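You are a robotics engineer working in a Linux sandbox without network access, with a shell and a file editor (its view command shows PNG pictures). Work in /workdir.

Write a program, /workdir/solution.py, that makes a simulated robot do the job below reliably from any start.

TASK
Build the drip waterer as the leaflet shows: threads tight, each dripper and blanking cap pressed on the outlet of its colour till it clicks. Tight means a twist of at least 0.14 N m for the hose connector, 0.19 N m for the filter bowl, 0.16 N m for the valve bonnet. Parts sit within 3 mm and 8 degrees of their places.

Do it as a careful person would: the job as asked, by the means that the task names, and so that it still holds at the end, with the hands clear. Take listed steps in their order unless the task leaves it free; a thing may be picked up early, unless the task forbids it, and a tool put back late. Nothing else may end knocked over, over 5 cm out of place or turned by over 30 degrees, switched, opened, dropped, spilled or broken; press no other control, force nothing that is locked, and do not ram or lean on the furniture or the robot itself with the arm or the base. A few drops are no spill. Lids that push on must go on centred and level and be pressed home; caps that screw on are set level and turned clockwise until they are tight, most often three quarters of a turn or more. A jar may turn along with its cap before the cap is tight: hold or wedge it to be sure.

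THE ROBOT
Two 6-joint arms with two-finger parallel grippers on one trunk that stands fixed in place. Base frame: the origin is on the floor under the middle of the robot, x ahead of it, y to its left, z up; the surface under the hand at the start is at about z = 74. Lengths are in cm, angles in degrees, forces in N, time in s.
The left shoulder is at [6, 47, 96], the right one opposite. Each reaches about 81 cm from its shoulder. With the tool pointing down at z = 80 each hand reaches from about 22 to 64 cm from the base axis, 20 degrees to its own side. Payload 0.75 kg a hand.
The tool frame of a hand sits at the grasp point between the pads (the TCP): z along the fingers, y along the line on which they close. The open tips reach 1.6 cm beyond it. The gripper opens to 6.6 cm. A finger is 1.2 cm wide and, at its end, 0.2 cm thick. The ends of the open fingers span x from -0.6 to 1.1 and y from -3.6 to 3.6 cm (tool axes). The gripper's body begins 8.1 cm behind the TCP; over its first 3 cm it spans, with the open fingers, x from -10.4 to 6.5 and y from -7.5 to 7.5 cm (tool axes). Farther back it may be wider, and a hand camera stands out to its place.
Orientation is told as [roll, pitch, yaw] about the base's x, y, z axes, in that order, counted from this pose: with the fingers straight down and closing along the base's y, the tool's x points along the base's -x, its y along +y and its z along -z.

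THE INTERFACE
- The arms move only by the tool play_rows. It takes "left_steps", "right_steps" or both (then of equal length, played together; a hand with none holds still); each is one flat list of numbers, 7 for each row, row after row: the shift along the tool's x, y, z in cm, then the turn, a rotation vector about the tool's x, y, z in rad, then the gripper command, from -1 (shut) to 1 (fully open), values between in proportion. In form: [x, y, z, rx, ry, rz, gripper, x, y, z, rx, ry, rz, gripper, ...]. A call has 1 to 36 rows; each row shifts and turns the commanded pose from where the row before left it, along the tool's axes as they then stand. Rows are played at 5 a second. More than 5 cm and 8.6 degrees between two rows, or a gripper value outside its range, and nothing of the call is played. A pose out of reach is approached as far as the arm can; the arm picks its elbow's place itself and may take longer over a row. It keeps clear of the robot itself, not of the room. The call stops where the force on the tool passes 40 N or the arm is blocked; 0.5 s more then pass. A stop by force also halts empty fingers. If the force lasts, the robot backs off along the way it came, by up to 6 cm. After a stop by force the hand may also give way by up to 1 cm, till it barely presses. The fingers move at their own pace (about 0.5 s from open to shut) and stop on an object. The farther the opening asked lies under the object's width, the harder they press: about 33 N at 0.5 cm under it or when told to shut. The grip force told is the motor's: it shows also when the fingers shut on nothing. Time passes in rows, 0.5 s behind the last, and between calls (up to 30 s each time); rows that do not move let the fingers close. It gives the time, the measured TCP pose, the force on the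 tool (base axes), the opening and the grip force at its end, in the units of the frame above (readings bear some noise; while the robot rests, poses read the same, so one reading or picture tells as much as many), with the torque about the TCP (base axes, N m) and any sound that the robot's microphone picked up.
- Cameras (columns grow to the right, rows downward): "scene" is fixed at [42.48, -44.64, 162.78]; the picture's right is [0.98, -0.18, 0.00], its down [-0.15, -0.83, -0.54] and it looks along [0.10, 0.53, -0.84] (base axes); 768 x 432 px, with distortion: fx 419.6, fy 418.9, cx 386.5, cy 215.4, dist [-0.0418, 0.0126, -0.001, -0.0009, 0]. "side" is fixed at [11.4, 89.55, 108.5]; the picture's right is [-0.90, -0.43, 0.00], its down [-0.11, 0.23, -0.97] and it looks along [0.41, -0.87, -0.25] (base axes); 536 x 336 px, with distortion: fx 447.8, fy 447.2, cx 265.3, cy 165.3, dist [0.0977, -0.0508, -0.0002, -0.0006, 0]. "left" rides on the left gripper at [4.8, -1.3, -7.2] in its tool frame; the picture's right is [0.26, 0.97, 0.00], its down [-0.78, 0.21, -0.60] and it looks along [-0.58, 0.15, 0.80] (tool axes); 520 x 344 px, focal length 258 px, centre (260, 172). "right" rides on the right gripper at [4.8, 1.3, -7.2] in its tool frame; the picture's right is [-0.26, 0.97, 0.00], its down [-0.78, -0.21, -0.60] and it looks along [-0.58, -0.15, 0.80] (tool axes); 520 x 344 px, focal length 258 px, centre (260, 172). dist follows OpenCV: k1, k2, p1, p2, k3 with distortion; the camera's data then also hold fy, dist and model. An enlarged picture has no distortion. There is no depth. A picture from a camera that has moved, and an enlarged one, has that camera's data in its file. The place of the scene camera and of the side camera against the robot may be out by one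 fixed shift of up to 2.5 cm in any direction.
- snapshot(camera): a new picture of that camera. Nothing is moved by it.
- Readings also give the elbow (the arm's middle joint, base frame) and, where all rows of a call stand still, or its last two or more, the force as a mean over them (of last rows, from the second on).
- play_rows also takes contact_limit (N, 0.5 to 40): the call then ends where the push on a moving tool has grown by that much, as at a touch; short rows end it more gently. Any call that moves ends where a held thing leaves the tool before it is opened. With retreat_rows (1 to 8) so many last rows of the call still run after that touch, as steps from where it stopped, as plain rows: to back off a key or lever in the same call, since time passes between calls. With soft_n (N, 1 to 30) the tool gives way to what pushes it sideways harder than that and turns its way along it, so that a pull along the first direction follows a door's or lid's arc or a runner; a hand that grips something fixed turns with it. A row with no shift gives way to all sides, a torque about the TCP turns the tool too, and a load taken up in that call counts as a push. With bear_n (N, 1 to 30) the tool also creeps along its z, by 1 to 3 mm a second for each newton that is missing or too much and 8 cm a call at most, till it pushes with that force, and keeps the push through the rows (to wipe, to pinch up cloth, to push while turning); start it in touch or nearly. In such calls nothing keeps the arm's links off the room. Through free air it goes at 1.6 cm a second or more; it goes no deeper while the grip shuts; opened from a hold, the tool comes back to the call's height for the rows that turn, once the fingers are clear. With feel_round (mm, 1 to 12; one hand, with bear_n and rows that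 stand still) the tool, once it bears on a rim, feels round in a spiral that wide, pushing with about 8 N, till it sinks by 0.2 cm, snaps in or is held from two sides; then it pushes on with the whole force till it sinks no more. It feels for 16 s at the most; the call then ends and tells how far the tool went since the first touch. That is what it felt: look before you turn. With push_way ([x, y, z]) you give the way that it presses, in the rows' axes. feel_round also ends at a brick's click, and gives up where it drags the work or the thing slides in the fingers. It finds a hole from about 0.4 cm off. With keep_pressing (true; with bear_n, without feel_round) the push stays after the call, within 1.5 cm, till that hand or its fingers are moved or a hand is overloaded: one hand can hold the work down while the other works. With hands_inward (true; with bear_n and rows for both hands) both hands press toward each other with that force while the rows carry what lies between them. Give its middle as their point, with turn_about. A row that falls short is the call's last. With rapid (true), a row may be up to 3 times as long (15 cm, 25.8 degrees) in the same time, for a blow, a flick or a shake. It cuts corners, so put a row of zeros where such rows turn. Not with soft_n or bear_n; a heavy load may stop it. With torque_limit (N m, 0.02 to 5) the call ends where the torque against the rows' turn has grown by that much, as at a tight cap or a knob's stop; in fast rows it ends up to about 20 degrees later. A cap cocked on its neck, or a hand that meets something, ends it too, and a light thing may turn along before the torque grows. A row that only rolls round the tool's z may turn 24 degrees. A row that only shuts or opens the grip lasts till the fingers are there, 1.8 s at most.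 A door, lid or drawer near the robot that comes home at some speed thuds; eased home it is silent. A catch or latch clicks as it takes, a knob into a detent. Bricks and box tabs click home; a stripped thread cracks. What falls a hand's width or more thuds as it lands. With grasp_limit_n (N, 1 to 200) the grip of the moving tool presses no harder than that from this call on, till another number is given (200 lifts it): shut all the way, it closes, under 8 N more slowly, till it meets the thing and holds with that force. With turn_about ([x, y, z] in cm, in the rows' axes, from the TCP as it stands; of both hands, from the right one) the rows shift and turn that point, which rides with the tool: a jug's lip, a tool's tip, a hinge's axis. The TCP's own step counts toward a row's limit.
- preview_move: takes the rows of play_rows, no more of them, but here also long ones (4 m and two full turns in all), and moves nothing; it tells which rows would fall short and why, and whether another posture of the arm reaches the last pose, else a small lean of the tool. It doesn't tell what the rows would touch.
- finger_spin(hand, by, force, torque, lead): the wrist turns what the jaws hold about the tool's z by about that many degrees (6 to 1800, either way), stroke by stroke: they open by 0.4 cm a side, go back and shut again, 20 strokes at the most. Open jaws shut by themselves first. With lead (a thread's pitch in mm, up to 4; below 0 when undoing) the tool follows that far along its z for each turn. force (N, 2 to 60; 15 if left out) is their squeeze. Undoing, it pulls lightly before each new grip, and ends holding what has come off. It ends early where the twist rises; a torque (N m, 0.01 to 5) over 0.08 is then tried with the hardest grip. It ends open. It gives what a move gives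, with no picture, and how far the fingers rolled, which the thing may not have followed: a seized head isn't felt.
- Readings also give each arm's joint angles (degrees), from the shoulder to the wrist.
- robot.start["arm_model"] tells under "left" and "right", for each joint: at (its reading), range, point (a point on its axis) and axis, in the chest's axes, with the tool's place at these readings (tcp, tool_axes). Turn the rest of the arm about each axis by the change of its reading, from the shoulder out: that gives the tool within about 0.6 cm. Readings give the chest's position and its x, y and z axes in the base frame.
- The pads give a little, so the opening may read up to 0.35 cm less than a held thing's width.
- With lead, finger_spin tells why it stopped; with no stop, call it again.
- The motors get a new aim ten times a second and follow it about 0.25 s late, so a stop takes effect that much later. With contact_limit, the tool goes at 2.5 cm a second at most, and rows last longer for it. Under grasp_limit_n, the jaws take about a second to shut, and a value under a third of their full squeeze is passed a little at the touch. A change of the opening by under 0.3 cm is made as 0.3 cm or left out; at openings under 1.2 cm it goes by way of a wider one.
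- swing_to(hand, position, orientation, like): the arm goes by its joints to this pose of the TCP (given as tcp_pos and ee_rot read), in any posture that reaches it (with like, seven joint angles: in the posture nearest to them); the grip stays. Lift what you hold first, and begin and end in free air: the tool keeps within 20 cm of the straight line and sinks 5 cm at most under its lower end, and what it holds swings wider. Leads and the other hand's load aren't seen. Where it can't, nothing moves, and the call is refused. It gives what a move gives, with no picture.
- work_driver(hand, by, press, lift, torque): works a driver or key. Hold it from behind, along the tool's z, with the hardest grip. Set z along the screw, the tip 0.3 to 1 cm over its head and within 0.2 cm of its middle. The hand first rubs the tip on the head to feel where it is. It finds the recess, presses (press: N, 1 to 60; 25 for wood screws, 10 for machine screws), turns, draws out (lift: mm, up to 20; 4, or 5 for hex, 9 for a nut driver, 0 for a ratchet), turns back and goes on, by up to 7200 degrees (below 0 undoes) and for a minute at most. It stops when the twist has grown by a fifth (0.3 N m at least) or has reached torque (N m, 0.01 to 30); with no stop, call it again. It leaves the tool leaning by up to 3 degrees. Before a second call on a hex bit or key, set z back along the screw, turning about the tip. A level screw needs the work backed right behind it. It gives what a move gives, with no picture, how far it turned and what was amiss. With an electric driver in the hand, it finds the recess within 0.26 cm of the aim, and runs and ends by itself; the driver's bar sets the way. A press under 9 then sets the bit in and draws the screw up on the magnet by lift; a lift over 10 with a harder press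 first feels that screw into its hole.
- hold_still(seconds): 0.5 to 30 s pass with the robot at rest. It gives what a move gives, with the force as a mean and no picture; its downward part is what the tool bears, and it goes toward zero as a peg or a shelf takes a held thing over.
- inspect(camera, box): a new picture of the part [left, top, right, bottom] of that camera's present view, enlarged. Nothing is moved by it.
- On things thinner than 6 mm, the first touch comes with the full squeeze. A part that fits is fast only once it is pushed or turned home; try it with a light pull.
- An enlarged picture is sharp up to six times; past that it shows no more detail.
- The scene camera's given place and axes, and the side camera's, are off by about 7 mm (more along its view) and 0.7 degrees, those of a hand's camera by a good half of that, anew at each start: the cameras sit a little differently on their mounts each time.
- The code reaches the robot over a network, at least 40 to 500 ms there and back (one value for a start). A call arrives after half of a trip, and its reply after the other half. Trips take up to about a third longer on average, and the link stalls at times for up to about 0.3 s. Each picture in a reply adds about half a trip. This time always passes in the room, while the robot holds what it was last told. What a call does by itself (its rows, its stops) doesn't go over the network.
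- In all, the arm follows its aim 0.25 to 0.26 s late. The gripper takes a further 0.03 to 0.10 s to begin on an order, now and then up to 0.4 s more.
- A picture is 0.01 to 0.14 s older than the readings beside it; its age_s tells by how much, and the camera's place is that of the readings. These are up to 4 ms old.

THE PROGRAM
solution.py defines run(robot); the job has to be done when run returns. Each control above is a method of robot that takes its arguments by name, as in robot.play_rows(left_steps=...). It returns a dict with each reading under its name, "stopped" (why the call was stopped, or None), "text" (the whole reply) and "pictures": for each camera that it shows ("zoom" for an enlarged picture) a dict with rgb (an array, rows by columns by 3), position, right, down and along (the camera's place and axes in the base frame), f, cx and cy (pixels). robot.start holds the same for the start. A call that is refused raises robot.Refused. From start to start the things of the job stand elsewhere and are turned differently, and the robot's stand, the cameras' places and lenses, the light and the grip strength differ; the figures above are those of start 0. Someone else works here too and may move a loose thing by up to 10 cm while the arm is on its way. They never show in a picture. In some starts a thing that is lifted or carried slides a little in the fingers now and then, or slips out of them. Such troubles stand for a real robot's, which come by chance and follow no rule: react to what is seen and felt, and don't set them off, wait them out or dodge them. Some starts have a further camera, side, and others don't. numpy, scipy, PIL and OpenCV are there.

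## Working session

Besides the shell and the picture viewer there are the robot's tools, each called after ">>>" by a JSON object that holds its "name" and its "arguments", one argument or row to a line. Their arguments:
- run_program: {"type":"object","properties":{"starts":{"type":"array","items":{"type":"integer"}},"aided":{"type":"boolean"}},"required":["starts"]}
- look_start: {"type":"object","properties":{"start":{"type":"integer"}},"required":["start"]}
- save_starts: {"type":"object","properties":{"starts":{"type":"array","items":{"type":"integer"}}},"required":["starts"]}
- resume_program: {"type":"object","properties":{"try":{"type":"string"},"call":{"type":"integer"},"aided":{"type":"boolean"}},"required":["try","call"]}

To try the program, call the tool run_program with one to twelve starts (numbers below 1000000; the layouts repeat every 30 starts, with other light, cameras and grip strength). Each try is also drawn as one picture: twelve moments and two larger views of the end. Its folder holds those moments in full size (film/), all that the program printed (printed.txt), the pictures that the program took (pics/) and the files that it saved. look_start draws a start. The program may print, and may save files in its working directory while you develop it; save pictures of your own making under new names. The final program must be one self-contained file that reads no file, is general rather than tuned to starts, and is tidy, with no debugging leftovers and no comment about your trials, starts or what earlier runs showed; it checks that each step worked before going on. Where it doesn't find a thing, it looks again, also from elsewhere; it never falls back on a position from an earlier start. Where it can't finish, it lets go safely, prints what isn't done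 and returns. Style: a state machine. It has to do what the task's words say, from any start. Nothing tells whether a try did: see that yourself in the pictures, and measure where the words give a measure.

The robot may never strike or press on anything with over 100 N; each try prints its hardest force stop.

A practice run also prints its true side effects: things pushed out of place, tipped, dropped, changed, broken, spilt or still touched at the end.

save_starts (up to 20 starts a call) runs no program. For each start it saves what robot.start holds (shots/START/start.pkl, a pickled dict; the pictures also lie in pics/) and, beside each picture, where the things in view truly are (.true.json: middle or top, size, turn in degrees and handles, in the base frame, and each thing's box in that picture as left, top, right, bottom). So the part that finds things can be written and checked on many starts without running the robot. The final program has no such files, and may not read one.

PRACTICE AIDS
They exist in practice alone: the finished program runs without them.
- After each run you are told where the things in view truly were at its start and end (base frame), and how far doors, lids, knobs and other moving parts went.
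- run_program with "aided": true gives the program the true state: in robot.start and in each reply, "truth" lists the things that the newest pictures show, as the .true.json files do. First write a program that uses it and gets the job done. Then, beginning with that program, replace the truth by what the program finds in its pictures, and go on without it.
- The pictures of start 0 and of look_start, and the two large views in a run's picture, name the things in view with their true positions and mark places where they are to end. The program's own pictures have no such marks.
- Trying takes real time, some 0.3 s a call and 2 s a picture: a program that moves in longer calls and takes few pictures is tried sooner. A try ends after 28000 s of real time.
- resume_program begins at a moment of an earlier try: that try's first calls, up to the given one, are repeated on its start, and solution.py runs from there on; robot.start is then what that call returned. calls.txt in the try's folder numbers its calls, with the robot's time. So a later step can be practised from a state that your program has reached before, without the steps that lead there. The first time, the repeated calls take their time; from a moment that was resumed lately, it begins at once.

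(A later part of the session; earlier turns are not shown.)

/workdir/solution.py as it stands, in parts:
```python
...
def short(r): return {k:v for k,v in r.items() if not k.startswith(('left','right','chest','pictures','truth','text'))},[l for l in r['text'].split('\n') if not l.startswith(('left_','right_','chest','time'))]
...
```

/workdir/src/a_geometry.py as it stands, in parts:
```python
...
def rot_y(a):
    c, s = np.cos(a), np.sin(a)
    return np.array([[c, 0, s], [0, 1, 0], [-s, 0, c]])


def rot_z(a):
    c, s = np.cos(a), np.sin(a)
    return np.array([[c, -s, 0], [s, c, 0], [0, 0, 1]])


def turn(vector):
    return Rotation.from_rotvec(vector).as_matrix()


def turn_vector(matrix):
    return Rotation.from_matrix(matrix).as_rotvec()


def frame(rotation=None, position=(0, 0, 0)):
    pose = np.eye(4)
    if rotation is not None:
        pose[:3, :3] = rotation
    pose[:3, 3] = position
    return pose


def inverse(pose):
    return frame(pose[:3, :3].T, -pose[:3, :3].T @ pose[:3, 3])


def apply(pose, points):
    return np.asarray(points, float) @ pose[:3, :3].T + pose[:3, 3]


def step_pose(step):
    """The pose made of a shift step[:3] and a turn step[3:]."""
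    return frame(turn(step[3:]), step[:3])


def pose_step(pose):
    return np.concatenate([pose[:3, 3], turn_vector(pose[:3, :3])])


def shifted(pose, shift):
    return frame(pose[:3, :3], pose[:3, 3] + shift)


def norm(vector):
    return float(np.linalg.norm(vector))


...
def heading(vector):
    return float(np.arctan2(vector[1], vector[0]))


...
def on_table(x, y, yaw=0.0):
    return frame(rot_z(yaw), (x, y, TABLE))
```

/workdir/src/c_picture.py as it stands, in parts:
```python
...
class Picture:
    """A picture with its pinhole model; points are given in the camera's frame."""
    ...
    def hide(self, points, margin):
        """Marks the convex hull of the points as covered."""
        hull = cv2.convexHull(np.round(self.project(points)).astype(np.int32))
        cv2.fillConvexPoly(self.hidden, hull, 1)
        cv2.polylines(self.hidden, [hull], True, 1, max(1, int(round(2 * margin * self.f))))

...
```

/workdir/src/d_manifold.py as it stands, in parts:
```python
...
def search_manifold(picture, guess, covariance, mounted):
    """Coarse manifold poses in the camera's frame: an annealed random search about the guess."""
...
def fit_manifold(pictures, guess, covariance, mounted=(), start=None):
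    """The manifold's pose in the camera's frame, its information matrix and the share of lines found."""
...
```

View /workdir/tmp/a.png

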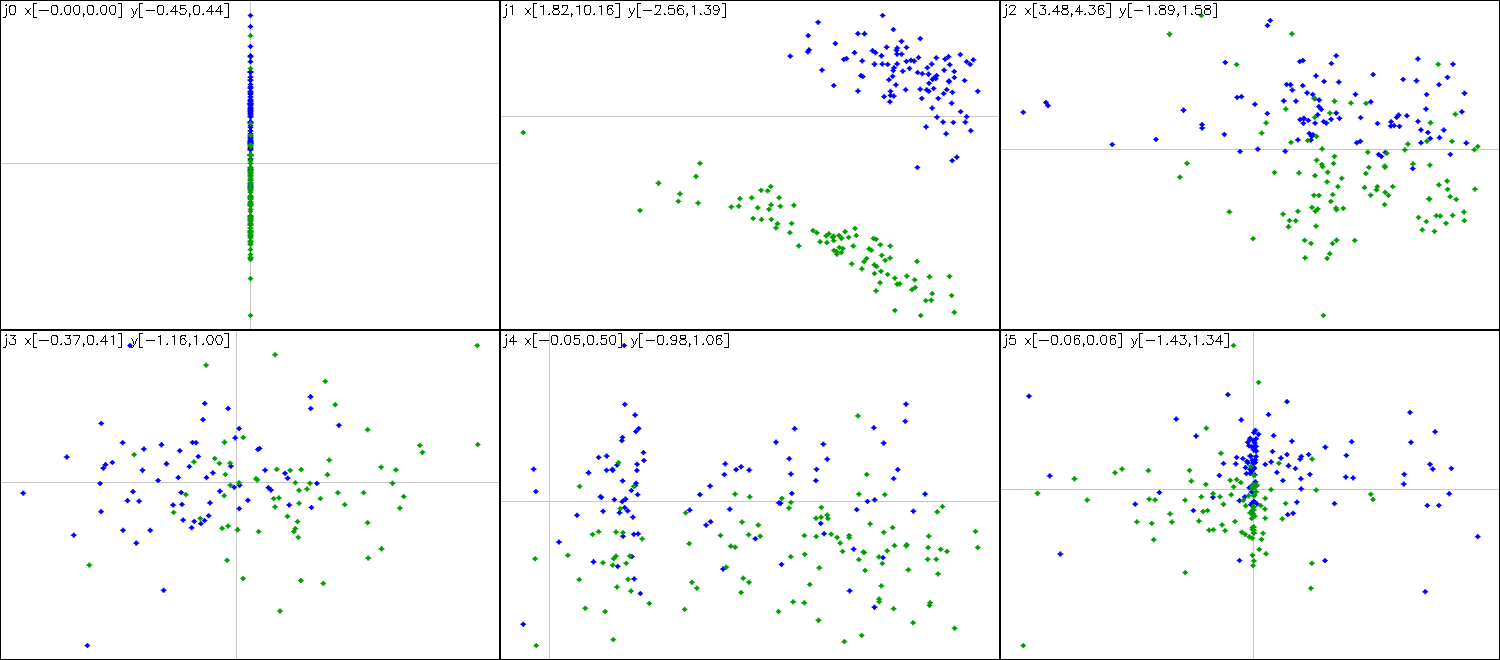

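```bash
cd /workdir; python3 - <<'E'
import json,glob,pickle,numpy as np
for s in range(0,30):
    T={}
    for f in glob.glob(f'/workdir/shots/{s}/pics/*.true.json'):
        d=json.load(open(f))
        for t in (d if isinstance(d,list) else d.get('things',d.get('truth'))): T[t['name']]=t
    st=pickle.load(open(f'shots/{s}/start.pkl','rb'))
    l=T.get('drip waterer leaflet')
    print(s,T['drip manifold']['foot_top_z'],st['arm_model']['left']['point'][1],st['arm_model']['right']['point'][1],st['chest position'],st['left_ee_rot'],st['right_ee_rot'],l and (l['centre'],l['size'],l['yaw'],l['tilt']))
E
```

```text
0 [74.0, 81.0] [6.0, 47.0, 0.0] [6.0, -47.0, 0.0] [0.01, 0.0, 95.99] [0.5, 0.3, -0.1] [-0.6, 0.5, 0.0] None
1 [74.0, 81.0] [6.0, 47.0, 0.0] [6.0, -47.0, 0.0] [-0.0, 0.02, 96.0] [0.6, 0.4, -0.1] [-0.6, 0.3, 0.1] None
2 [74.0, 81.0] [6.0, 47.0, 0.0] [6.0, -47.0, 0.0] [0.0, -0.02, 95.99] [0.5, 0.6, 0.0] [-0.6, 0.3, 0.0] None
3 [74.0, 81.0] [6.0, 47.0, 0.0] [6.0, -47.0, 0.0] [-0.0, -0.0, 96.01] [0.5, 0.5, -0.1] [-0.8, 0.4, 0.1] None
4 [74.0, 81.0] [6.0, 47.0, 0.0] [6.0, -47.0, 0.0] [0.0, -0.02, 95.99] [0.6, 0.4, 0.0] [-0.6, 0.5, 0.1] None
5 [74.0, 81.0] [6.0, 47.0, 0.0] [6.0, -47.0, 0.0] [-0.01, -0.0, 95.99] [0.3, 0.4, 0.1] [-0.7, 0.4, 0.0] None
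6 [74.0, 81.0] [6.0, 47.0, 0.0] [6.0, -47.0, 0.0] [-0.01, 0.01, 96.0] [0.4, 0.4, -0.1] [-0.6, 0.3, 0.1] None
7 [74.0, 81.0] [6.0, 47.0, 0.0] [6.0, -47.0, 0.0] [0.0, 0.0, 96.01] [0.5, 0.6, -0.1] [-0.7, 0.4, -0.1] None
8 [74.0, 81.0] [6.0, 47.0, 0.0] [6.0, -47.0, 0.0] [-0.01, -0.0, 95.99] [0.4, 0.5, 0.0] [-0.7, 0.5, -0.1] None
9 [74.0, 81.0] [6.0, 47.0, 0.0] [6.0, -47.0, 0.0] [0.01, 0.0, 95.99] [0.6, 0.3, 0.0] [-0.6, 0.5, 0.2] None
10 [74.0, 81.0] [6.0, 47.0, 0.0] [6.0, -47.0, 0.0] [-0.01, -0.0, 96.0] [0.5, 0.6, 0.0] [-0.6, 0.3, 0.1] None
11 [74.0, 81.0] [6.0, 47.0, 0.0] [6.0, -47.0, 0.0] [-0.0, 0.01, 95.99] [0.6, 0.4, -0.1] [-0.6, 0.5, 0.0] None
12 [74.0, 81.0] [6.0, 47.0, 0.0] [6.0, -47.0, 0.0] [-0.01, 0.01, 95.99] [0.5, 0.5, 0.0] [-0.7, 0.5, 0.1] None
13 [74.0, 81.0] [6.0, 47.0, 0.0] [6.0, -47.0, 0.0] [0.0, -0.01, 95.98] [0.4, 0.5, -0.1] [-0.7, 0.5, 0.1] None
14 [74.0, 81.0] [6.0, 47.0, 0.0] [6.0, -47.0, 0.0] [-0.02, 0.01, 96.0] [0.4, 0.5, -0.1] [-0.5, 0.5, 0.1] None
15 [74.0, 81.0] [6.0, 47.0, 0.0] [6.0, -47.0, 0.0] [0.0, -0.02, 96.02] [0.4, 0.5, -0.1] [-0.6, 0.4, 0.0] None
16 [74.0, 81.0] [6.0, 47.0, 0.0] [6.0, -47.0, 0.0] [-0.01, -0.02, 96.0] [0.5, 0.5, -0.1] [-0.6, 0.3, 0.0] None
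17 [74.0, 81.0] [6.0, 47.0, 0.0] [6.0, -47.0, 0.0] [-0.01, 0.0, 95.99] [0.5, 0.5, -0.1] [-0.6, 0.4, 0.0] None
18 [74.0, 81.0] [6.0, 47.0, 0.0] [6.0, -47.0, 0.0] [-0.02, 0.0, 96.0] [0.2, 0.7, 0.0] [-0.7, 0.4, 0.2] None
19 [74.0, 81.0] [6.0, 47.0, 0.0] [6.0, -47.0, 0.0] [0.01, -0.01, 95.98] [0.4, 0.5, 0.0] [-0.5, 0.5, 0.2] None
20 [74.0, 81.0] [6.0, 47.0, 0.0] [6.0, -47.0, 0.0] [-0.01, -0.01, 96.01] [0.4, 0.3, 0.0] [-0.6, 0.5, 0.1] None
21 [74.0, 81.0] [6.0, 47.0, 0.0] [6.0, -47.0, 0.0] [0.0, 0.0, 96.0] [0.4, 0.4, -0.1] [-0.7, 0.3, 0.0] None
22 [74.0, 81.0] [6.0, 47.0, 0.0] [6.0, -47.0, 0.0] [0.01, 0.01, 95.99] [0.4, 0.3, -0.1] [-0.6, 0.4, 0.0] None
23 [74.0, 81.0] [6.0, 47.0, 0.0] [6.0, -47.0, 0.0] [-0.01, 0.0, 95.99] [0.4, 0.6, 0.0] [-0.7, 0.5, 0.1] None
24 [74.0, 81.0] [6.0, 47.0, 0.0] [6.0, -47.0, 0.0] [0.01, -0.01, 95.98] [0.3, 0.5, -0.1] [-0.7, 0.2, -0.1] None
25 [74.0, 81.0] [6.0, 47.0, 0.0] [6.0, -47.0, 0.0] [-0.01, 0.03, 96.0] [0.5, 0.4, -0.1] [-0.7, 0.5, 0.0] None
26 [74.0, 81.0] [6.0, 47.0, 0.0] [6.0, -47.0, 0.0] [-0.0, -0.01, 96.0] [0.3, 0.6, 0.0] [-0.7, 0.5, 0.1] None
27 [74.0, 81.0] [6.0, 47.0, 0.0] [6.0, -47.0, 0.0] [-0.02, -0.01, 96.0] [0.5, 0.3, 0.0] [-0.7, 0.4, 0.1] None
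28 [74.0, 81.0] [6.0, 47.0, 0.0] [6.0, -47.0, 0.0] [0.0, 0.01, 96.01] [0.5, 0.4, 0.0] [-0.4, 0.4, 0.1] None
29 [74.0, 81.0] [6.0, 47.0, 0.0] [6.0, -47.0, 0.0] [0.02, 0.03, 96.0] [0.5, 0.3, 0.0] [-0.6, 0.4, 0.2] None
```

```bash
cd /workdir; git init -q . 2>/dev/null; printf 'runs\nshots\ntmp\npics\nstart0\n__pycache__\n' > .gitignore; mv src/c_picture.py src/b_picture.py; mv src/d_manifold.py src/c_manifold.py
cat > src/e_arm.py <<'E'

# ---------------------------------------------------------------- the arms

UPPER_ARM, FOREARM, HAND = np.array([5.955, 0.0, 30.0]), 30.0, 19.98
JOINT_LOW = np.array([-165, -95, 30, -165, 15, -168]) * DEG
JOINT_HIGH = np.array([165, 67.5, 165, 165, 120, 168]) * DEG
FULL_OPENING = 6.6
# Corners of a finger in the tool's frame; y counts outward from its pad.
FINGER = np.array([(0.4, 0, 1.6), (-0.4, 0, 1.6), (0.4, 0.25, 1.6), (1.6, 0, -2.5), (1.6, 2.6, -2.5),
                   (-1, 0, -4), (-1, 4, -4), (1.5, 0, -5.5), (1.5, 4, -5.5)])


def chain(shoulder, q):
    """The tool's pose, and a point and the axis of each joint."""
    r1 = rot_z(q[0])
    r2 = r1 @ rot_y(q[1])
    r3 = r2 @ rot_y(q[2])
    r4 = r3 @ rot_z(q[3])
    r5 = r4 @ rot_y(q[4])
    elbow = shoulder + r2 @ UPPER_ARM
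    wrist = elbow + FOREARM * r3[:, 2]
    return (frame(r5 @ rot_z(q[5]), wrist + HAND * r5[:, 2]),
            np.array([shoulder, shoulder, elbow, wrist, wrist, wrist]),
            np.array([r1[:, 2], r1[:, 1], r1[:, 1], r3[:, 2], r4[:, 1], r5[:, 2]]))


def forward(shoulder, q):
    return chain(shoulder, q)[0]


def backward(shoulder, pose):
    """The elbow-up joint angles for a tool pose; the arm is stretched where it falls short."""
    wrist = pose[:3, 3] - HAND * pose[:3, 2] - shoulder
    upper, crook = norm(UPPER_ARM), np.arctan2(UPPER_ARM[0], UPPER_ARM[2])
    bend = np.arccos(np.clip((wrist @ wrist - upper ** 2 - FOREARM ** 2) / (2 * upper * FOREARM), -1, 1))
    lean = np.arctan2(norm(wrist[:2]), wrist[2]) - np.arctan2(FOREARM * np.sin(bend), upper + FOREARM * np.cos(bend))
    m = (rot_z(heading(wrist)) @ rot_y(lean + bend)).T @ pose[:3, :3]
    return np.array([heading(wrist), lean - crook, bend + crook, np.arctan2(m[1, 2], m[0, 2]),
                     np.arccos(np.clip(m[2, 2], -1, 1)), np.arctan2(m[2, 1], -m[2, 0])])


def tool_pose(position, yaw, tilt=0.0, spin=0.0):
    """Fingers down, leaning by tilt so that they point toward yaw, then spun about their axis."""
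    return frame(rot_z(yaw) @ rot_y(-tilt) @ rot_z(spin) @ TOOL_DOWN, position)


def usual_lag(q, way):
    """How far friction and weight keep the joints behind their aims after a move that way."""
    load = 5.4 * np.sin(q[1] + 0.2) + 4.1 * np.sin(q[1] + q[2])
    rising = np.array([0.13, 2.4 - 0.23 * load, 0.4, 0.08, 0.07, 0.17])
    falling = np.array([-0.12, 0.6 - 0.29 * load, -0.3, -0.08, -0.3, -0.15])
    return np.where(way > 0, rising, falling) * DEG


class Arm:
    """One arm.  Its poses are true ones: the readings corrected by the joint offsets found for it."""

    def __init__(self, robot, side):
        start = robot.start
        self.robot, self.side = robot, side
        self.sign = 1 if side == "left" else -1
        self.shoulder = np.array(start["chest position"]) + start["arm_model"][side]["point"][1]
        self.offsets, self.mount = np.zeros(6), np.eye(4)
        self.opening, self.squeeze = FULL_OPENING, None
        self.update(start)
        self.camera_place = inverse(self.reading) @ Picture(start["pictures"][side]).pose
        self.way = -np.ones(6)
        self.aim = self.joints + usual_lag(self.joints, self.way)

    def update(self, reply):
        angles = Rotation.from_euler("xyz", reply[self.side + "_ee_rot"], degrees=True)
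        self.reading = frame(angles.as_matrix() @ TOOL_DOWN, reply[self.side + "_tcp_pos"])
        self.joints = backward(self.shoulder, self.reading)
        self.width = reply[self.side + "_grip_width"]
        self.force = np.array(reply[self.side + "_force"])
        self.reply = reply

    @property
    def pose(self):
        return forward(self.shoulder, self.joints + self.offsets)

    @property
    def camera(self):
        """The hand camera's pose in the tool's frame."""
        return self.camera_place @ self.mount

    def joints_for(self, pose):
        return backward(self.shoulder, pose) - self.offsets

    def reaches(self, pose):
        q = self.joints_for(pose)
        return bool(np.all((q > JOINT_LOW) & (q < JOINT_HIGH)))

    def bearing(self, position):
        return heading(np.asarray(position)[:2] - self.shoulder[:2])

    def play(self, aims, **options):
        """Plays one row for each set of joint aims; tells whether all rows were played."""
        if self.squeeze is not None:
            options["grasp_limit_n"] = self.squeeze
        grip = 2 * self.opening / FULL_OPENING - 1
        for first in range(0, len(aims), 36):
            path = [self.aim] + list(aims[first:first + 36])
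            poses = [forward(self.shoulder, q) for q in path]
            rows = [[*pose_step(inverse(a) @ b), grip] for a, b in zip(poses, poses[1:])]
            self.update(self.robot.play_rows(**{self.side + "_steps": np.ravel(rows).tolist()}, **options))
            if self.reply["stopped"]:
                self.resume()
                return False
            self.aim = path[-1]
        return True

    def resume(self):
        """Takes up the aim again after the robot has ended or steered a move by itself."""
        self.aim = self.joints.copy()
        self.way = np.zeros(6)

    def follow(self, path, **options):
        """Moves through the joint angles of the path, with the aims leading by the joints' friction."""
        lag, last, way, aims = self.aim - self.joints, self.joints, self.way.copy(), []
        ahead = list(path[1:]) + [path[-1]]
        for q, following in zip(path, ahead):
            change = following - last
            turned = (np.abs(change) > 0.25 * DEG) & (np.sign(change) != way)
            way = np.where(turned, np.sign(change), way)
            lag = np.where(turned, usual_lag(q, way), lag + usual_lag(q, way) - usual_lag(last, way))
            aims.append(q + lag)
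            last = q
        self.way = way
        return self.play(self.divided(aims), **options)

    def divided(self, aims):
        """The aims, with more put between those that lie too far apart for one row."""
        rows, last = [], self.aim
        for aim in aims:
            step = pose_step(inverse(forward(self.shoulder, last)) @ forward(self.shoulder, aim))
            count = int(max(norm(step[:3]) / 4.4, norm(step[3:]) / (7.8 * DEG))) + 1
            rows += [last + (aim - last) * k / count for k in range(1, count + 1)]
            last = aim
        return rows

    def swing(self, goal, **options):
        """Moves joint by joint to the pose, easing in and out."""
        change = self.joints_for(goal) - self.joints
        rows = max(norm(goal[:3, 3] - self.pose[:3, 3]) / 3.0, np.abs(change).max() / (5.5 * DEG))
        shares = np.linspace(0, 1, int(rows) + 3)[1:]
        shares = 0.5 * shares + 0.25 * (1 - np.cos(np.pi * shares))
        self.way = np.zeros(6)
        return self.follow([self.joints + share * change for share in shares], **options)

    def slide(self, goal, step=1.5, **options):
        """Moves along a straight line to the pose, step cm a row."""
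        start = self.pose
        shift, twist = goal[:3, 3] - start[:3, 3], turn_vector(goal[:3, :3] @ start[:3, :3].T)
        count = int(max(norm(shift) / step, norm(twist) / (5 * DEG))) + 1
        poses = [frame(turn(twist * k / count) @ start[:3, :3], start[:3, 3] + shift * k / count)
                 for k in range(1, count + 1)]
        return self.follow([self.joints_for(pose) for pose in poses], **options)

    def miss(self, goal, point):
        """The shift and turn (base axes) that a point of the tool still lacks."""
        pose = self.pose
        return np.concatenate([apply(goal, point) - apply(pose, point), turn_vector(goal[:3, :3] @ pose[:3, :3].T)])

    def settle(self, goal, point=(0, 0, 0), across=0.05, height=0.2, lean=0.7 * DEG, tries=10):
        """Nudges the joints until a point of the tool lies where the goal puts it."""
        limits = np.array([across, across, height, lean, lean, 3 * lean])
        for _ in range(tries):
            miss = self.miss(goal, point) / limits
            if max(norm(miss[:2]), abs(miss[2]), norm(miss[3:5]), abs(miss[5])) < 1:
                return True
            pose, points, axes = chain(self.shoulder, self.joints + self.offsets)
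            rows = np.vstack([np.cross(axes, apply(pose, point) - points).T, axes.T]) / limits[:, None]
            band = usual_lag(self.joints, np.ones(6)) - usual_lag(self.joints, -np.ones(6))
            change = np.linalg.solve(rows.T @ rows, rows.T @ miss)
            for _ in range(2):
                cost = np.where(np.sign(change) == self.way, 0.5, 0.5 + 3 * band / DEG) / DEG
                change = np.linalg.solve(rows.T @ rows + np.diag(cost ** 2), rows.T @ miss)
            turned = (np.sign(change) != self.way) & (np.abs(change) > 0.15 * band)
            slack = np.where(turned, np.sign(change) * band * np.where(self.way == 0, 0.3, 0.6), 0)
            self.way = np.where(turned, np.sign(change), self.way)
            self.play(self.divided([self.aim + change + slack]))
        return False

    def set_fingers(self, opening, squeeze=None):
        self.opening = float(np.clip(opening, 0, FULL_OPENING))
        self.squeeze = squeeze or self.squeeze
        self.play([self.aim] * 2)

    def photograph(self, box=None):
        """A picture of the hand's camera, or of a part of its view, with the fingers masked."""
        if box is None:
            reply, name = self.robot.snapshot(camera=self.side), self.side
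        else:
            reply, name = self.robot.inspect(camera=self.side, box=[int(edge) for edge in box]), "zoom"
        picture = Picture(reply["pictures"][name])
        self.reading = picture.pose @ inverse(self.camera_place)
        self.joints = backward(self.shoulder, self.reading)
        picture.pose = self.pose @ self.camera
        for side in (-1, 1):
            corners = (FINGER + (0, self.width / 2, 0)) * (1, side, 1)
            picture.hide(apply(inverse(self.camera), corners), 0.02)
        return picture
E
cat > src/f_calibration.py <<'E'

# ---------------------------------------------------------------- calibration

OFFSET_SPREAD = np.array([1.0, 0.5, 0.6, 2.5, 2.2, 2.2]) * DEG
MOUNT_SPREAD = np.array([0.35, 0.35, 0.35, 0.35 * DEG, 0.35 * DEG, 0.35 * DEG])
ARM_SCATTER = np.array([0.02, 0.02, 0.02, 0.0006, 0.0006, 0.0006])


class Calibration:
    """Joint offsets, camera mounts and the manifold's place, fitted to all views of the manifold.

    The unknowns are twelve for each arm, then x, y and yaw for each place the manifold has had."""

    def __init__(self, arms):
        self.arms, self.views = list(arms), []
        self.spread = np.tile(np.concatenate([OFFSET_SPREAD, MOUNT_SPREAD]), len(arms))
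        self.prior = np.zeros(len(self.spread))
        self.values, self.covariance = self.prior.copy(), np.diag(self.spread ** 2)

    @property
    def manifold(self):
        return on_table(*self.values[-3:])

    def relocate(self, pose, shift, yaw):
        """Begins a new place of the manifold, known to the given shift and yaw."""
        place, spread = [pose[0, 3], pose[1, 3], heading(pose[:, 0])], np.array([shift, shift, yaw])
        self.prior, self.values = np.append(self.prior, place), np.append(self.values, place)
        self.spread = np.append(self.spread, spread)
        self.covariance = np.pad(self.covariance, (0, 3))
        self.covariance[-3:, -3:] = np.diag(spread ** 2)

    def predicted(self, values, arm, joints, end):
        own = values[12 * self.arms.index(arm):][:12]
        camera = forward(arm.shoulder, joints + own[:6]) @ arm.camera_place @ step_pose(own[6:])
        return inverse(camera) @ on_table(*values[end - 3:end])

    def linearised(self, arm, joints, end):
        """The manifold's expected pose in the camera's frame and how it moves with the unknowns."""
        pose = self.predicted(self.values, arm, joints, end)
        rows, first = np.zeros((6, len(self.values))), 12 * self.arms.index(arm)
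        for k in [*range(first, first + 12), *range(end - 3, end)]:
            values = self.values.copy()
            values[k] += 1e-5
            rows[:, k] = pose_step(self.predicted(values, arm, joints, end) @ inverse(pose)) / 1e-5
        return pose, rows

    def expect(self, arm):
        pose, rows = self.linearised(arm, arm.joints, len(self.values))
        return pose, rows @ self.covariance @ rows.T + np.diag((2 * ARM_SCATTER) ** 2)

    def add(self, arm, pose, information):
        """Adds a measured pose of the manifold in the arm's camera and fits the unknowns anew."""
        weight = np.linalg.inv(np.linalg.inv(information + 1e-6 * np.eye(6)) + np.diag(ARM_SCATTER ** 2))
        self.views.append((arm, arm.joints.copy(), len(self.values), pose, weight))
        for _ in range(2):
            total, pull = np.diag(self.spread ** -2.0), (self.prior - self.values) / self.spread ** 2
            for owner, joints, end, seen, weight in self.views:
                expected, rows = self.linearised(owner, joints, end)
                miss = pose_step(seen @ inverse(expected))
                weight = weight / (1 + miss @ weight @ miss / 30)
                total += rows.T @ weight @ rows
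                pull += rows.T @ weight @ miss
            self.covariance = np.linalg.inv(total)
            self.values = self.values + self.covariance @ pull
        for k, owner in enumerate(self.arms):
            owner.offsets, owner.mount = self.values[12 * k:][:6], step_pose(self.values[12 * k + 6:][:6])
E
cat > dev/harness.py <<'E'

# ================================================================ DEV HARNESS
import pickle, time, traceback
np.set_printoptions(precision=2, suppress=True, linewidth=220)
LOG = []
def note(tag, **kw): LOG.append(dict(kind='note', tag=tag, n=SPY.count, **kw))
def extra(r): return [l for l in r['text'].split('\n') if not l.startswith(('left_','right_','chest','time','left joints','right joints'))]
class Spy:
    def __init__(s, robot):
        s.r = robot; s.start = robot.start; s.Refused = robot.Refused; s.count = 0; s.truth = robot.start.get('truth'); s.tag=''; s.time=0
    def __getattr__(s, name):
        f = getattr(s.r, name)
        def call(**kw):
            r = f(**kw); s.count += 1; s.time=r.get('time_s',s.time)
            if r.get('truth'): s.truth = r['truth']
            pics = {k: {**p, 'rgb': cv2.imencode('.png', np.ascontiguousarray(p['rgb']))[1]} for k, p in (r.get('pictures') or {}).items()}
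            LOG.append(dict(kind=name, n=s.count, tag=s.tag, kw={k: v for k, v in kw.items()}, r={k: v for k, v in r.items() if k != 'pictures'}, pics=pics))
            return r
        return call
def manT(truth):
    m = [t for t in truth if t['name'] == 'drip manifold'][0]
    return on_table(m['centre'][0], m['centre'][1], m['yaw'] * DEG)
def thing(name, truth=None):
    return [t for t in (truth or SPY.truth) if t['name'] == name]
def zoom_on(cam, X, half, tag):
    c = SPY.start['pictures'].get(cam) or CAMS[cam]; d = np.array(X, float) - c['position']; z = d @ c['along']
    u = c['cx'] + c['f'] * (d @ c['right']) / z; v = c['cy'] + c['f'] * (d @ c['down']) / z; h = half * c['f'] / z
    H, W = c['rgb'].shape[:2]; u = np.clip(u, h * 1.6, W - h * 1.6); v = np.clip(v, h, H - h)
    SPY.tag = tag; r = SPY.inspect(camera=cam, box=[int(u - 1.6 * h), int(v - h), int(u + 1.6 * h), int(v + h)]); SPY.tag = ''
    return r
def run(robot):
    global SPY
    SPY = Spy(robot)
    try: main(SPY)
    except Exception: traceback.print_exc()
    finally: pickle.dump(LOG, open('log.pkl', 'wb'))
E
cat > dev/build.sh <<'E'
#!/bin/bash
# build.sh [extra files...]: src + extras -> solution.py
cd /workdir; cat src/*.py "$@" > solution.py; python3 -m py_compile solution.py && wc -l solution.py
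E
chmod +x dev/build.sh
cat > dev/common.py <<'E'
def look(cal, arm, mounted=(), wide=True):
    p = arm.photograph(); G, cov = cal.expect(arm)
    S = search_manifold(p, G, cov, mounted) if np.trace(cov[:3, :3]) > 0.15 ** 2 else None
    T, info, m, n = fit_manifold([p], G, np.diag([1, 1, 1, .05, .05, .05]) ** 2, mounted, S)
    d = pose_step(T @ inverse(G)); ok = m > 0.45 * n and m > 25
    if ok: cal.add(arm, T, info)
    note('look', side=arm.side, m=m, ex=n, d=d, ok=ok)
    return ok, m, n, inverse(G)[:3, 3] - inverse(T)[:3, 3]
def calib_views(cal, arm):
    M = cal.manifold; out = []
    for u, dist, tilt, spin, side in ((0, 38, 5, 0, 0), (-3, 30, 25, 0, 20), (0, 28, 0, 70, 0), (3, 28, 0, 140, 0), (0, 26, 20, 40, -30), (-3, 24, -10, 0, 0), (0, 28, 20, -50, 30), (3, 30, 0, -110, 0), (0, 22, 10, -20, 0)):
        tgt = apply(M, [u + (-2 if arm.sign > 0 else 6), -1, 4])
        for k in range(12):
            T = tool_pose([0, 0, 0], arm.bearing(tgt) + side * DEG * arm.sign, (tilt + 5 * k) * DEG, spin * DEG * arm.sign)
            T[:3, 3] = tgt - dist * (T[:3, :3] @ [-0.33, 0.1 * arm.sign, 0.94]) - T[:3, :3] @ [4.8, 0, -7.2]
            if T[2,3] < 89: T[:3,3] -= T[:3, :3] @ [-0.33, 0.1 * arm.sign, 0.94] * (89 - T[2,3]) * 1.2
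            if arm.reaches(T) and T[0, 3] < 58: out.append(T); break
    return out
def park(arm): arm.swing(tool_pose([25, 35 * arm.sign, 108], 0))
def calibrate(cal, arm):
    for T in calib_views(cal, arm):
        arm.swing(T); arm.play([arm.aim]*2); r = look(cal, arm); print(arm.side, 'look', *r)
    print('offsets', arm.offsets / DEG, pose_step(arm.mount)[:3], pose_step(arm.mount)[3:] / DEG, 'M', cal.values[-3:-1], cal.values[-1] / DEG)
    k = 12 * cal.arms.index(arm); sd = np.sqrt(np.diag(cal.covariance)); print('sd', sd[k:k+6] / DEG, sd[k+6:k+9], sd[k+9:k+12] / DEG)
E
cat > tmp/e1.py <<'E'
def main(robot):
    L, R = Arm(robot, 'left'), Arm(robot, 'right'); cal = Calibration([L, R]); cal.relocate(manT(robot.start['truth']), 0.04, 0.3 * DEG)
    park(R); calibrate(cal, L); park(L); calibrate(cal, R); park(R)
    rng = np.random.default_rng(0)
    for k in range(10):
        p = np.array([rng.uniform(40, 58), rng.uniform(15, 40), 87]); T = tool_pose(p, L.bearing(p) + rng.uniform(-.5, .5))
        if not L.reaches(shifted(T, [1, 0, 0])): continue
        L.swing(shifted(T, [0, 0, 6])); a = L.miss(shifted(T, [0, 0, 6]), (0, 0, 0))
        L.slide(shifted(T, [0, 0, 1])); b = L.miss(shifted(T, [0, 0, 1]), (0, 0, 0))
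        L.slide(T, .3); c = L.miss(T, (0, 0, 0)); n = SPY.count
        ok = L.settle(T, (0, 0, 2)); d = L.miss(T, (0, 0, 2)); n = SPY.count - n
        L.slide(shifted(T, [0, 0, -.5]), .15); e = L.miss(shifted(T, [0, 0, -.5]), (0, 0, 2))
        L.play([L.aim] * 5); f = L.miss(shifted(T, [0, 0, -.5]), (0, 0, 2))
        print(a[:3], b[:3], c[:3], '|', ok, n, d[:3], d[3:] / DEG, '|', e[:3], f[:3])
    pickle.dump((cal.values, cal.covariance), open('cal.pkl', 'wb'))
E
dev/build.sh dev/harness.py dev/common.py tmp/e1.py
```

```text
733 solution.py
```

>>> {"name": "run_program", "arguments": {
  "starts": [2,26],
  "aided": true
}}

```text
start 2: the program ran to its end; ended at 200 s after 152 calls; force stops 0; side effects: none; picture: runs/010_start2/film.png
truly, at the start (base frame, cm): drip manifold middle [51.2, 9.6, 77.5], turned -89.0 degrees; filter screen middle [37.4, 35.7, 76.6], turned -84.0 degrees; valve piston middle [67.4, 31.6, 75.7], turned -56.0 degrees; valve spring middle [54.5, 41.6, 75.0], turned -55.0 degrees; filter bowl middle [52.9, 49.8, 77.1], turned -105.0 degrees; valve bonnet middle [65.1, 51.5, 76.5], turned -92.0 degrees; hose connector middle [46.9, 36.9, 76.1], turned -118.0 degrees; blue dripper middle [59.4, -22.1, 75.5], turned -108.0 degrees; yellow dripper middle [48.2, -13.4, 75.5], turned -118.0 degrees; green dripper middle [47.6, -28.2, 75.5], turned -120.0 degrees; red dripper middle [41.5, -11.4, 75.5], turned -67.0 degrees; blanking cap middle [55.8, -17.4, 74.9], turned -102.0 degrees; blanking cap middle [55.2, -31.1, 74.9], turned -73.0 degrees
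truly, at the end (base frame, cm): drip manifold middle [51.2, 9.6, 77.5], turned -89.0 degrees; filter screen middle [37.4, 35.7, 76.6], turned -84.0 degrees; valve piston middle [67.4, 31.6, 75.7], turned -56.0 degrees; valve spring middle [54.5, 41.6, 75.0], turned -55.0 degrees; filter bowl middle [52.9, 49.8, 77.1], turned -105.0 degrees; valve bonnet middle [65.1, 51.5, 76.5], turned -92.0 degrees; hose connector middle [46.9, 36.9, 76.1], turned -118.0 degrees; blue dripper middle [59.4, -22.1, 75.5], turned -108.0 degrees; yellow dripper middle [48.2, -13.4, 75.5], turned -118.0 degrees; green dripper middle [47.6, -28.2, 75.5], turned -120.0 degrees; red dripper middle [41.5, -11.4, 75.5], turned -67.0 degrees; blanking cap middle [55.8, -17.4, 74.9], turned -102.0 degrees; blanking cap middle [55.2, -31.1, 74.9], turned -73.0 degrees; drip waterer leaflet middle [79.1, 1.7, 87.3], turned -104.0 degrees
left look True 174 209 [0.12 0.42 0.9 ]
left look True 120 182 [0.14 0.22 0.18]
left look True 191 239 [ 0.41 -0.18  0.08]
left look True 151 203 [ 0.53  0.02 -0.05]
left look True 151 192 [0.04 0.17 0.04]
left look True 131 157 [0.08 0.24 0.15]
left look True 195 215 [-0.1   0.22  0.06]
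left look True 198 235 [0.34 0.07 0.11]
left look True 204 242 [0.01 0.05 0.02]
offsets [-1.25 -0.38  0.59  1.9  -2.15  0.85] [ 0.23 -0.62  0.46] [-0.37  0.16  0.12] M [51.46  9.38] -88.87240878993119
sd [0.05 0.11 0.12 0.04 0.07 0.38] [0.04 0.03 0.05] [0.05 0.21 0.28]
right look True 170 235 [-1.56  0.08 -0.72]
right look True 184 290 [-0.43  0.4   0.14]
right look True 189 257 [-0.21 -0.41 -0.05]
right look True 223 279 [-0.47 -0.22  0.02]
right look True 221 314 [-0.2   0.05  0.12]
right look True 218 280 [-0.04  0.12  0.08]
right look True 196 278 [0.02 0.12 0.07]
right look True 177 228 [-0.29  0.24  0.15]
right look True 215 290 [0.   0.06 0.06]
offsets [-1.21 -0.43  0.54  3.2  -0.48 -0.58] [-0.53 -0.2  -0.98] [ 0.1  -0.04  0.01] M [51.57  9.54] -89.12645060497915
sd [0.04 0.12 0.17 0.05 0.1  0.36] [0.04 0.04 0.06] [0.05 0.21 0.28]
[ 0.45 -0.38  1.41] [ 0.23 -0.26  0.32] [-0.03 -0.14  0.21] | False 10 [-0.23  0.13 -0.07] [ 0.39 -0.01 -0.11] | [ 0.24 -0.31  0.17] [ 0.28 -0.33  0.22]
[ 0.23 -0.18  0.89] [ 0.33 -0.26  0.89] [-0.03 -0.1   0.22] | True 3 [0.01 0.02 0.09] [-0.1  -0.48 -0.23] | [ 0.37 -0.17  0.13] [ 0.41 -0.19  0.17]
[ 0.47 -0.12  1.46] [ 0.25 -0.25  0.25] [-0.03 -0.11  0.01] | True 2 [0.03 0.03 0.14] [ 0.05 -0.25  0.24] | [-0.06  0.09 -0.06] [ 0.    0.11 -0.01]
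[ 0.36 -0.15  1.45] [ 0.25 -0.19  0.21] [ 0.03 -0.08  0.15] | True 4 [-0.03  0.04 -0.03] [-0.02 -0.48  0.07] | [ 0.05 -0.06  0.12] [ 0.09 -0.08  0.17]
[ 0.09 -0.25  0.84] [ 0.42 -0.02  1.07] [ 0.08 -0.09  0.37] | True 3 [ 0.04 -0.01 -0.07] [ 0.18  0.13 -0.05] | [ 0.06 -0.03  0.79] [ 0.11 -0.04  0.84]
[ 0.35 -0.3   1.4 ] [ 0.21 -0.07  0.13] [0.06 0.04 0.09] | False 10 [-0.06  0.05 -0.06] [-0.17 -0.04  0.18] | [ 0.03  0.01 -0.23] [ 0.07 -0.02 -0.18]
[ 0.27 -0.12  0.93] [ 0.28 -0.25  0.96] [ 0.   -0.03  0.28] | True 8 [-0.04 -0.01 -0.14] [0.15 0.38 0.16] | [ 0.24 -0.1   0.86] [ 0.25 -0.09  0.89]
[ 0.37 -0.32  1.53] [ 0.18 -0.09  0.24] [0.02 0.01 0.11] | True 0 [0.02 0.01 0.11] [-0.04 -0.12 -0.19] | [0.02 0.02 0.01] [0.07 0.   0.09]
[ 0.35 -0.08  1.45] [ 0.14 -0.09 -0.1 ] [-0.05 -0.06  0.09] | False 10 [ 0.02 -0.01  0.02] [-0.01 -0.46 -0.01] | [ 0.02 -0.02  0.1 ] [ 0.05 -0.02  0.16]

start 26: the program ran to its end; ended at 236 s after 164 calls; force stops 0; side effects: none; picture: runs/010_start26/film.png
truly, at the start (base frame, cm): drip manifold middle [49.4, 15.0, 77.5], turned -86.0 degrees; filter screen middle [55.1, 40.6, 76.6], turned -98.0 degrees; valve piston middle [63.3, 40.8, 75.7], turned -96.0 degrees; valve spring middle [53.4, 50.9, 75.0], turned -125.0 degrees; filter bowl middle [40.2, 54.9, 77.1], turned -57.0 degrees; valve bonnet middle [68.5, 54.6, 76.5], turned -116.0 degrees; hose connector middle [36.2, 27.8, 76.1], turned -130.0 degrees; blue dripper middle [64.0, -14.6, 75.5], turned -129.0 degrees; yellow dripper middle [36.4, -4.5, 75.5], turned -71.0 degrees; green dripper middle [39.8, -14.6, 75.5], turned -73.0 degrees; red dripper middle [48.7, -12.0, 75.5], turned -92.0 degrees; blanking cap middle [56.8, -11.9, 74.9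], turned -61.0 degrees; blanking cap middle [51.5, -20.6, 74.9], turned -85.0 degrees
truly, at the end (base frame, cm): drip manifold middle [49.4, 15.0, 77.5], turned -86.0 degrees; filter screen middle [55.1, 40.6, 76.6], turned -98.0 degrees; valve piston middle [63.3, 40.8, 75.7], turned -96.0 degrees; valve spring middle [53.4, 50.9, 75.0], turned -125.0 degrees; filter bowl middle [40.2, 54.9, 77.1], turned -57.0 degrees; valve bonnet middle [68.5, 54.6, 76.5], turned -116.0 degrees; hose connector middle [36.2, 27.8, 76.1], turned -130.0 degrees; blue dripper middle [64.0, -14.6, 75.5], turned -129.0 degrees; yellow dripper middle [36.4, -4.5, 75.5], turned -71.0 degrees; green dripper middle [39.8, -14.6, 75.5], turned -73.0 degrees; red dripper middle [48.7, -12.0, 75.5], turned -92.0 degrees; blanking cap middle [56.8, -11.9, 74.9], turned -61.0 degrees; blanking cap middle [51.5, -20.6, 74.9], turned -85.0 degrees; drip waterer leaflet middle [80.6, 14.1, 87.3], turned -78.0 degrees
ok True 189 225 [-0.2   0.18  0.28]
left look True 106 145 [-0.2   0.14  0.19]
left look True 189 233 [ 0.08  0.15 -0.05]
left look True 155 207 [-0.13  0.3  -0.01]
left look True 139 171 [ 0.03 -0.01  0.03]
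left look True 133 151 [-0.09 -0.07 -0.01]
left look True 199 221 [-0.05  0.06  0.  ]
left look True 177 222 [-0.09  0.07 -0.06]
left look True 192 229 [-0.04  0.01 -0.01]
offsets [-0.7   0.05  0.16  1.91  0.06  0.45] [-0.08 -0.13  0.06] [-0.19 -0.13 -0.07] M [49.35 15.05] -86.51260302244984
sd [0.05 0.09 0.09 0.04 0.06 0.37] [0.04 0.03 0.04] [0.04 0.21 0.28]
right look True 179 230 [-0.47 -0.39  0.5 ]
right look True 232 305 [-0.28  0.03  0.01]
right look True 208 248 [-0.11  0.36  0.19]
right look True 231 268 [-0.18  0.13 -0.04]
right look True 239 291 [-0.07 -0.03 -0.01]
right look True 248 294 [0.   0.02 0.  ]
right look True 233 288 [0.07 0.06 0.04]
right look True 193 233 [-0.01  0.07 -0.06]
right look True 230 265 [0.   0.01 0.01]
offsets [-0.23  0.06  0.28  0.89 -0.32 -1.07] [-0.79 -0.05  0.3 ] [-0.43  0.16  0.17] M [49.41 15.12] -86.09634992689148
sd [0.03 0.11 0.18 0.05 0.11 0.36] [0.04 0.04 0.05] [0.05 0.21 0.28]
[ 0.34 -0.31  1.36] [ 0.31 -0.27  0.61] [ 0.03 -0.06 -0.01] | False 10 [-0.17  0.06 -0.27] [-0.01 -0.1  -0.05] | [ 0.19 -0.23  0.34] [ 0.22 -0.25  0.39]
[ 0.31 -0.26  0.93] [ 0.19 -0.16  0.68] [ 0.03 -0.07  0.3 ] | True 4 [ 0.01 -0.03  0.08] [0.24 0.29 0.03] | [ 0.28 -0.14  0.88] [ 0.23 -0.11  0.86]
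[ 0.52 -0.16  1.4 ] [ 0.28 -0.18  0.31] [ 0.06 -0.09  0.23] | True 3 [-0.04 -0.01 -0.07] [-0.03  0.11  0.02] | [-0.32 -0.02 -0.25] [-0.32 -0.04 -0.21]
[ 0.42 -0.16  1.43] [ 0.39 -0.14  0.59] [-0.08 -0.13  0.03] | True 3 [ 0.04 -0.03  0.11] [-0.06 -0.1  -0.02] | [-0.23  0.03 -0.4 ] [-0.23  0.02 -0.38]
[ 0.22 -0.25  1.07] [0.5  0.09 0.9 ] [ 0.06 -0.04  0.13] | False 10 [ 0.   -0.02  0.19] [-0.2  -0.38  0.22] | [-0.06 -0.05 -0.18] [-0.03 -0.06 -0.14]
[ 0.42 -0.16  1.46] [ 0.37 -0.13  0.13] [ 0.1  -0.09  0.25] | False 10 [-0.17  0.12 -0.11] [-0.04 -0.15 -0.05] | [ 0.39 -0.18  0.16] [ 0.42 -0.2   0.21]
[ 0.26 -0.12  0.99] [ 0.29 -0.26  0.98] [ 0.02 -0.18  0.32] | True 7 [-0.01  0.03 -0.19] [-0.02  0.08  0.01] | [-0.05 -0.06  0.69] [-0.05 -0.07  0.72]
[ 0.4  -0.11  1.45] [ 0.25 -0.06  0.64] [0.07 0.03 0.09] | True 9 [0.03 0.03 0.04] [-0.   -0.28 -0.16] | [-0.07  0.02 -0.14] [-0.04 -0.01 -0.08]
[ 0.37 -0.29  1.3 ] [ 0.44 -0.34  0.71] [ 0.34 -0.24  0.53] | True 6 [-0.   -0.02  0.1 ] [-0.15 -0.58 -0.05] | [ 0.24 -0.04  0.51] [ 0.27 -0.03  0.56]
```

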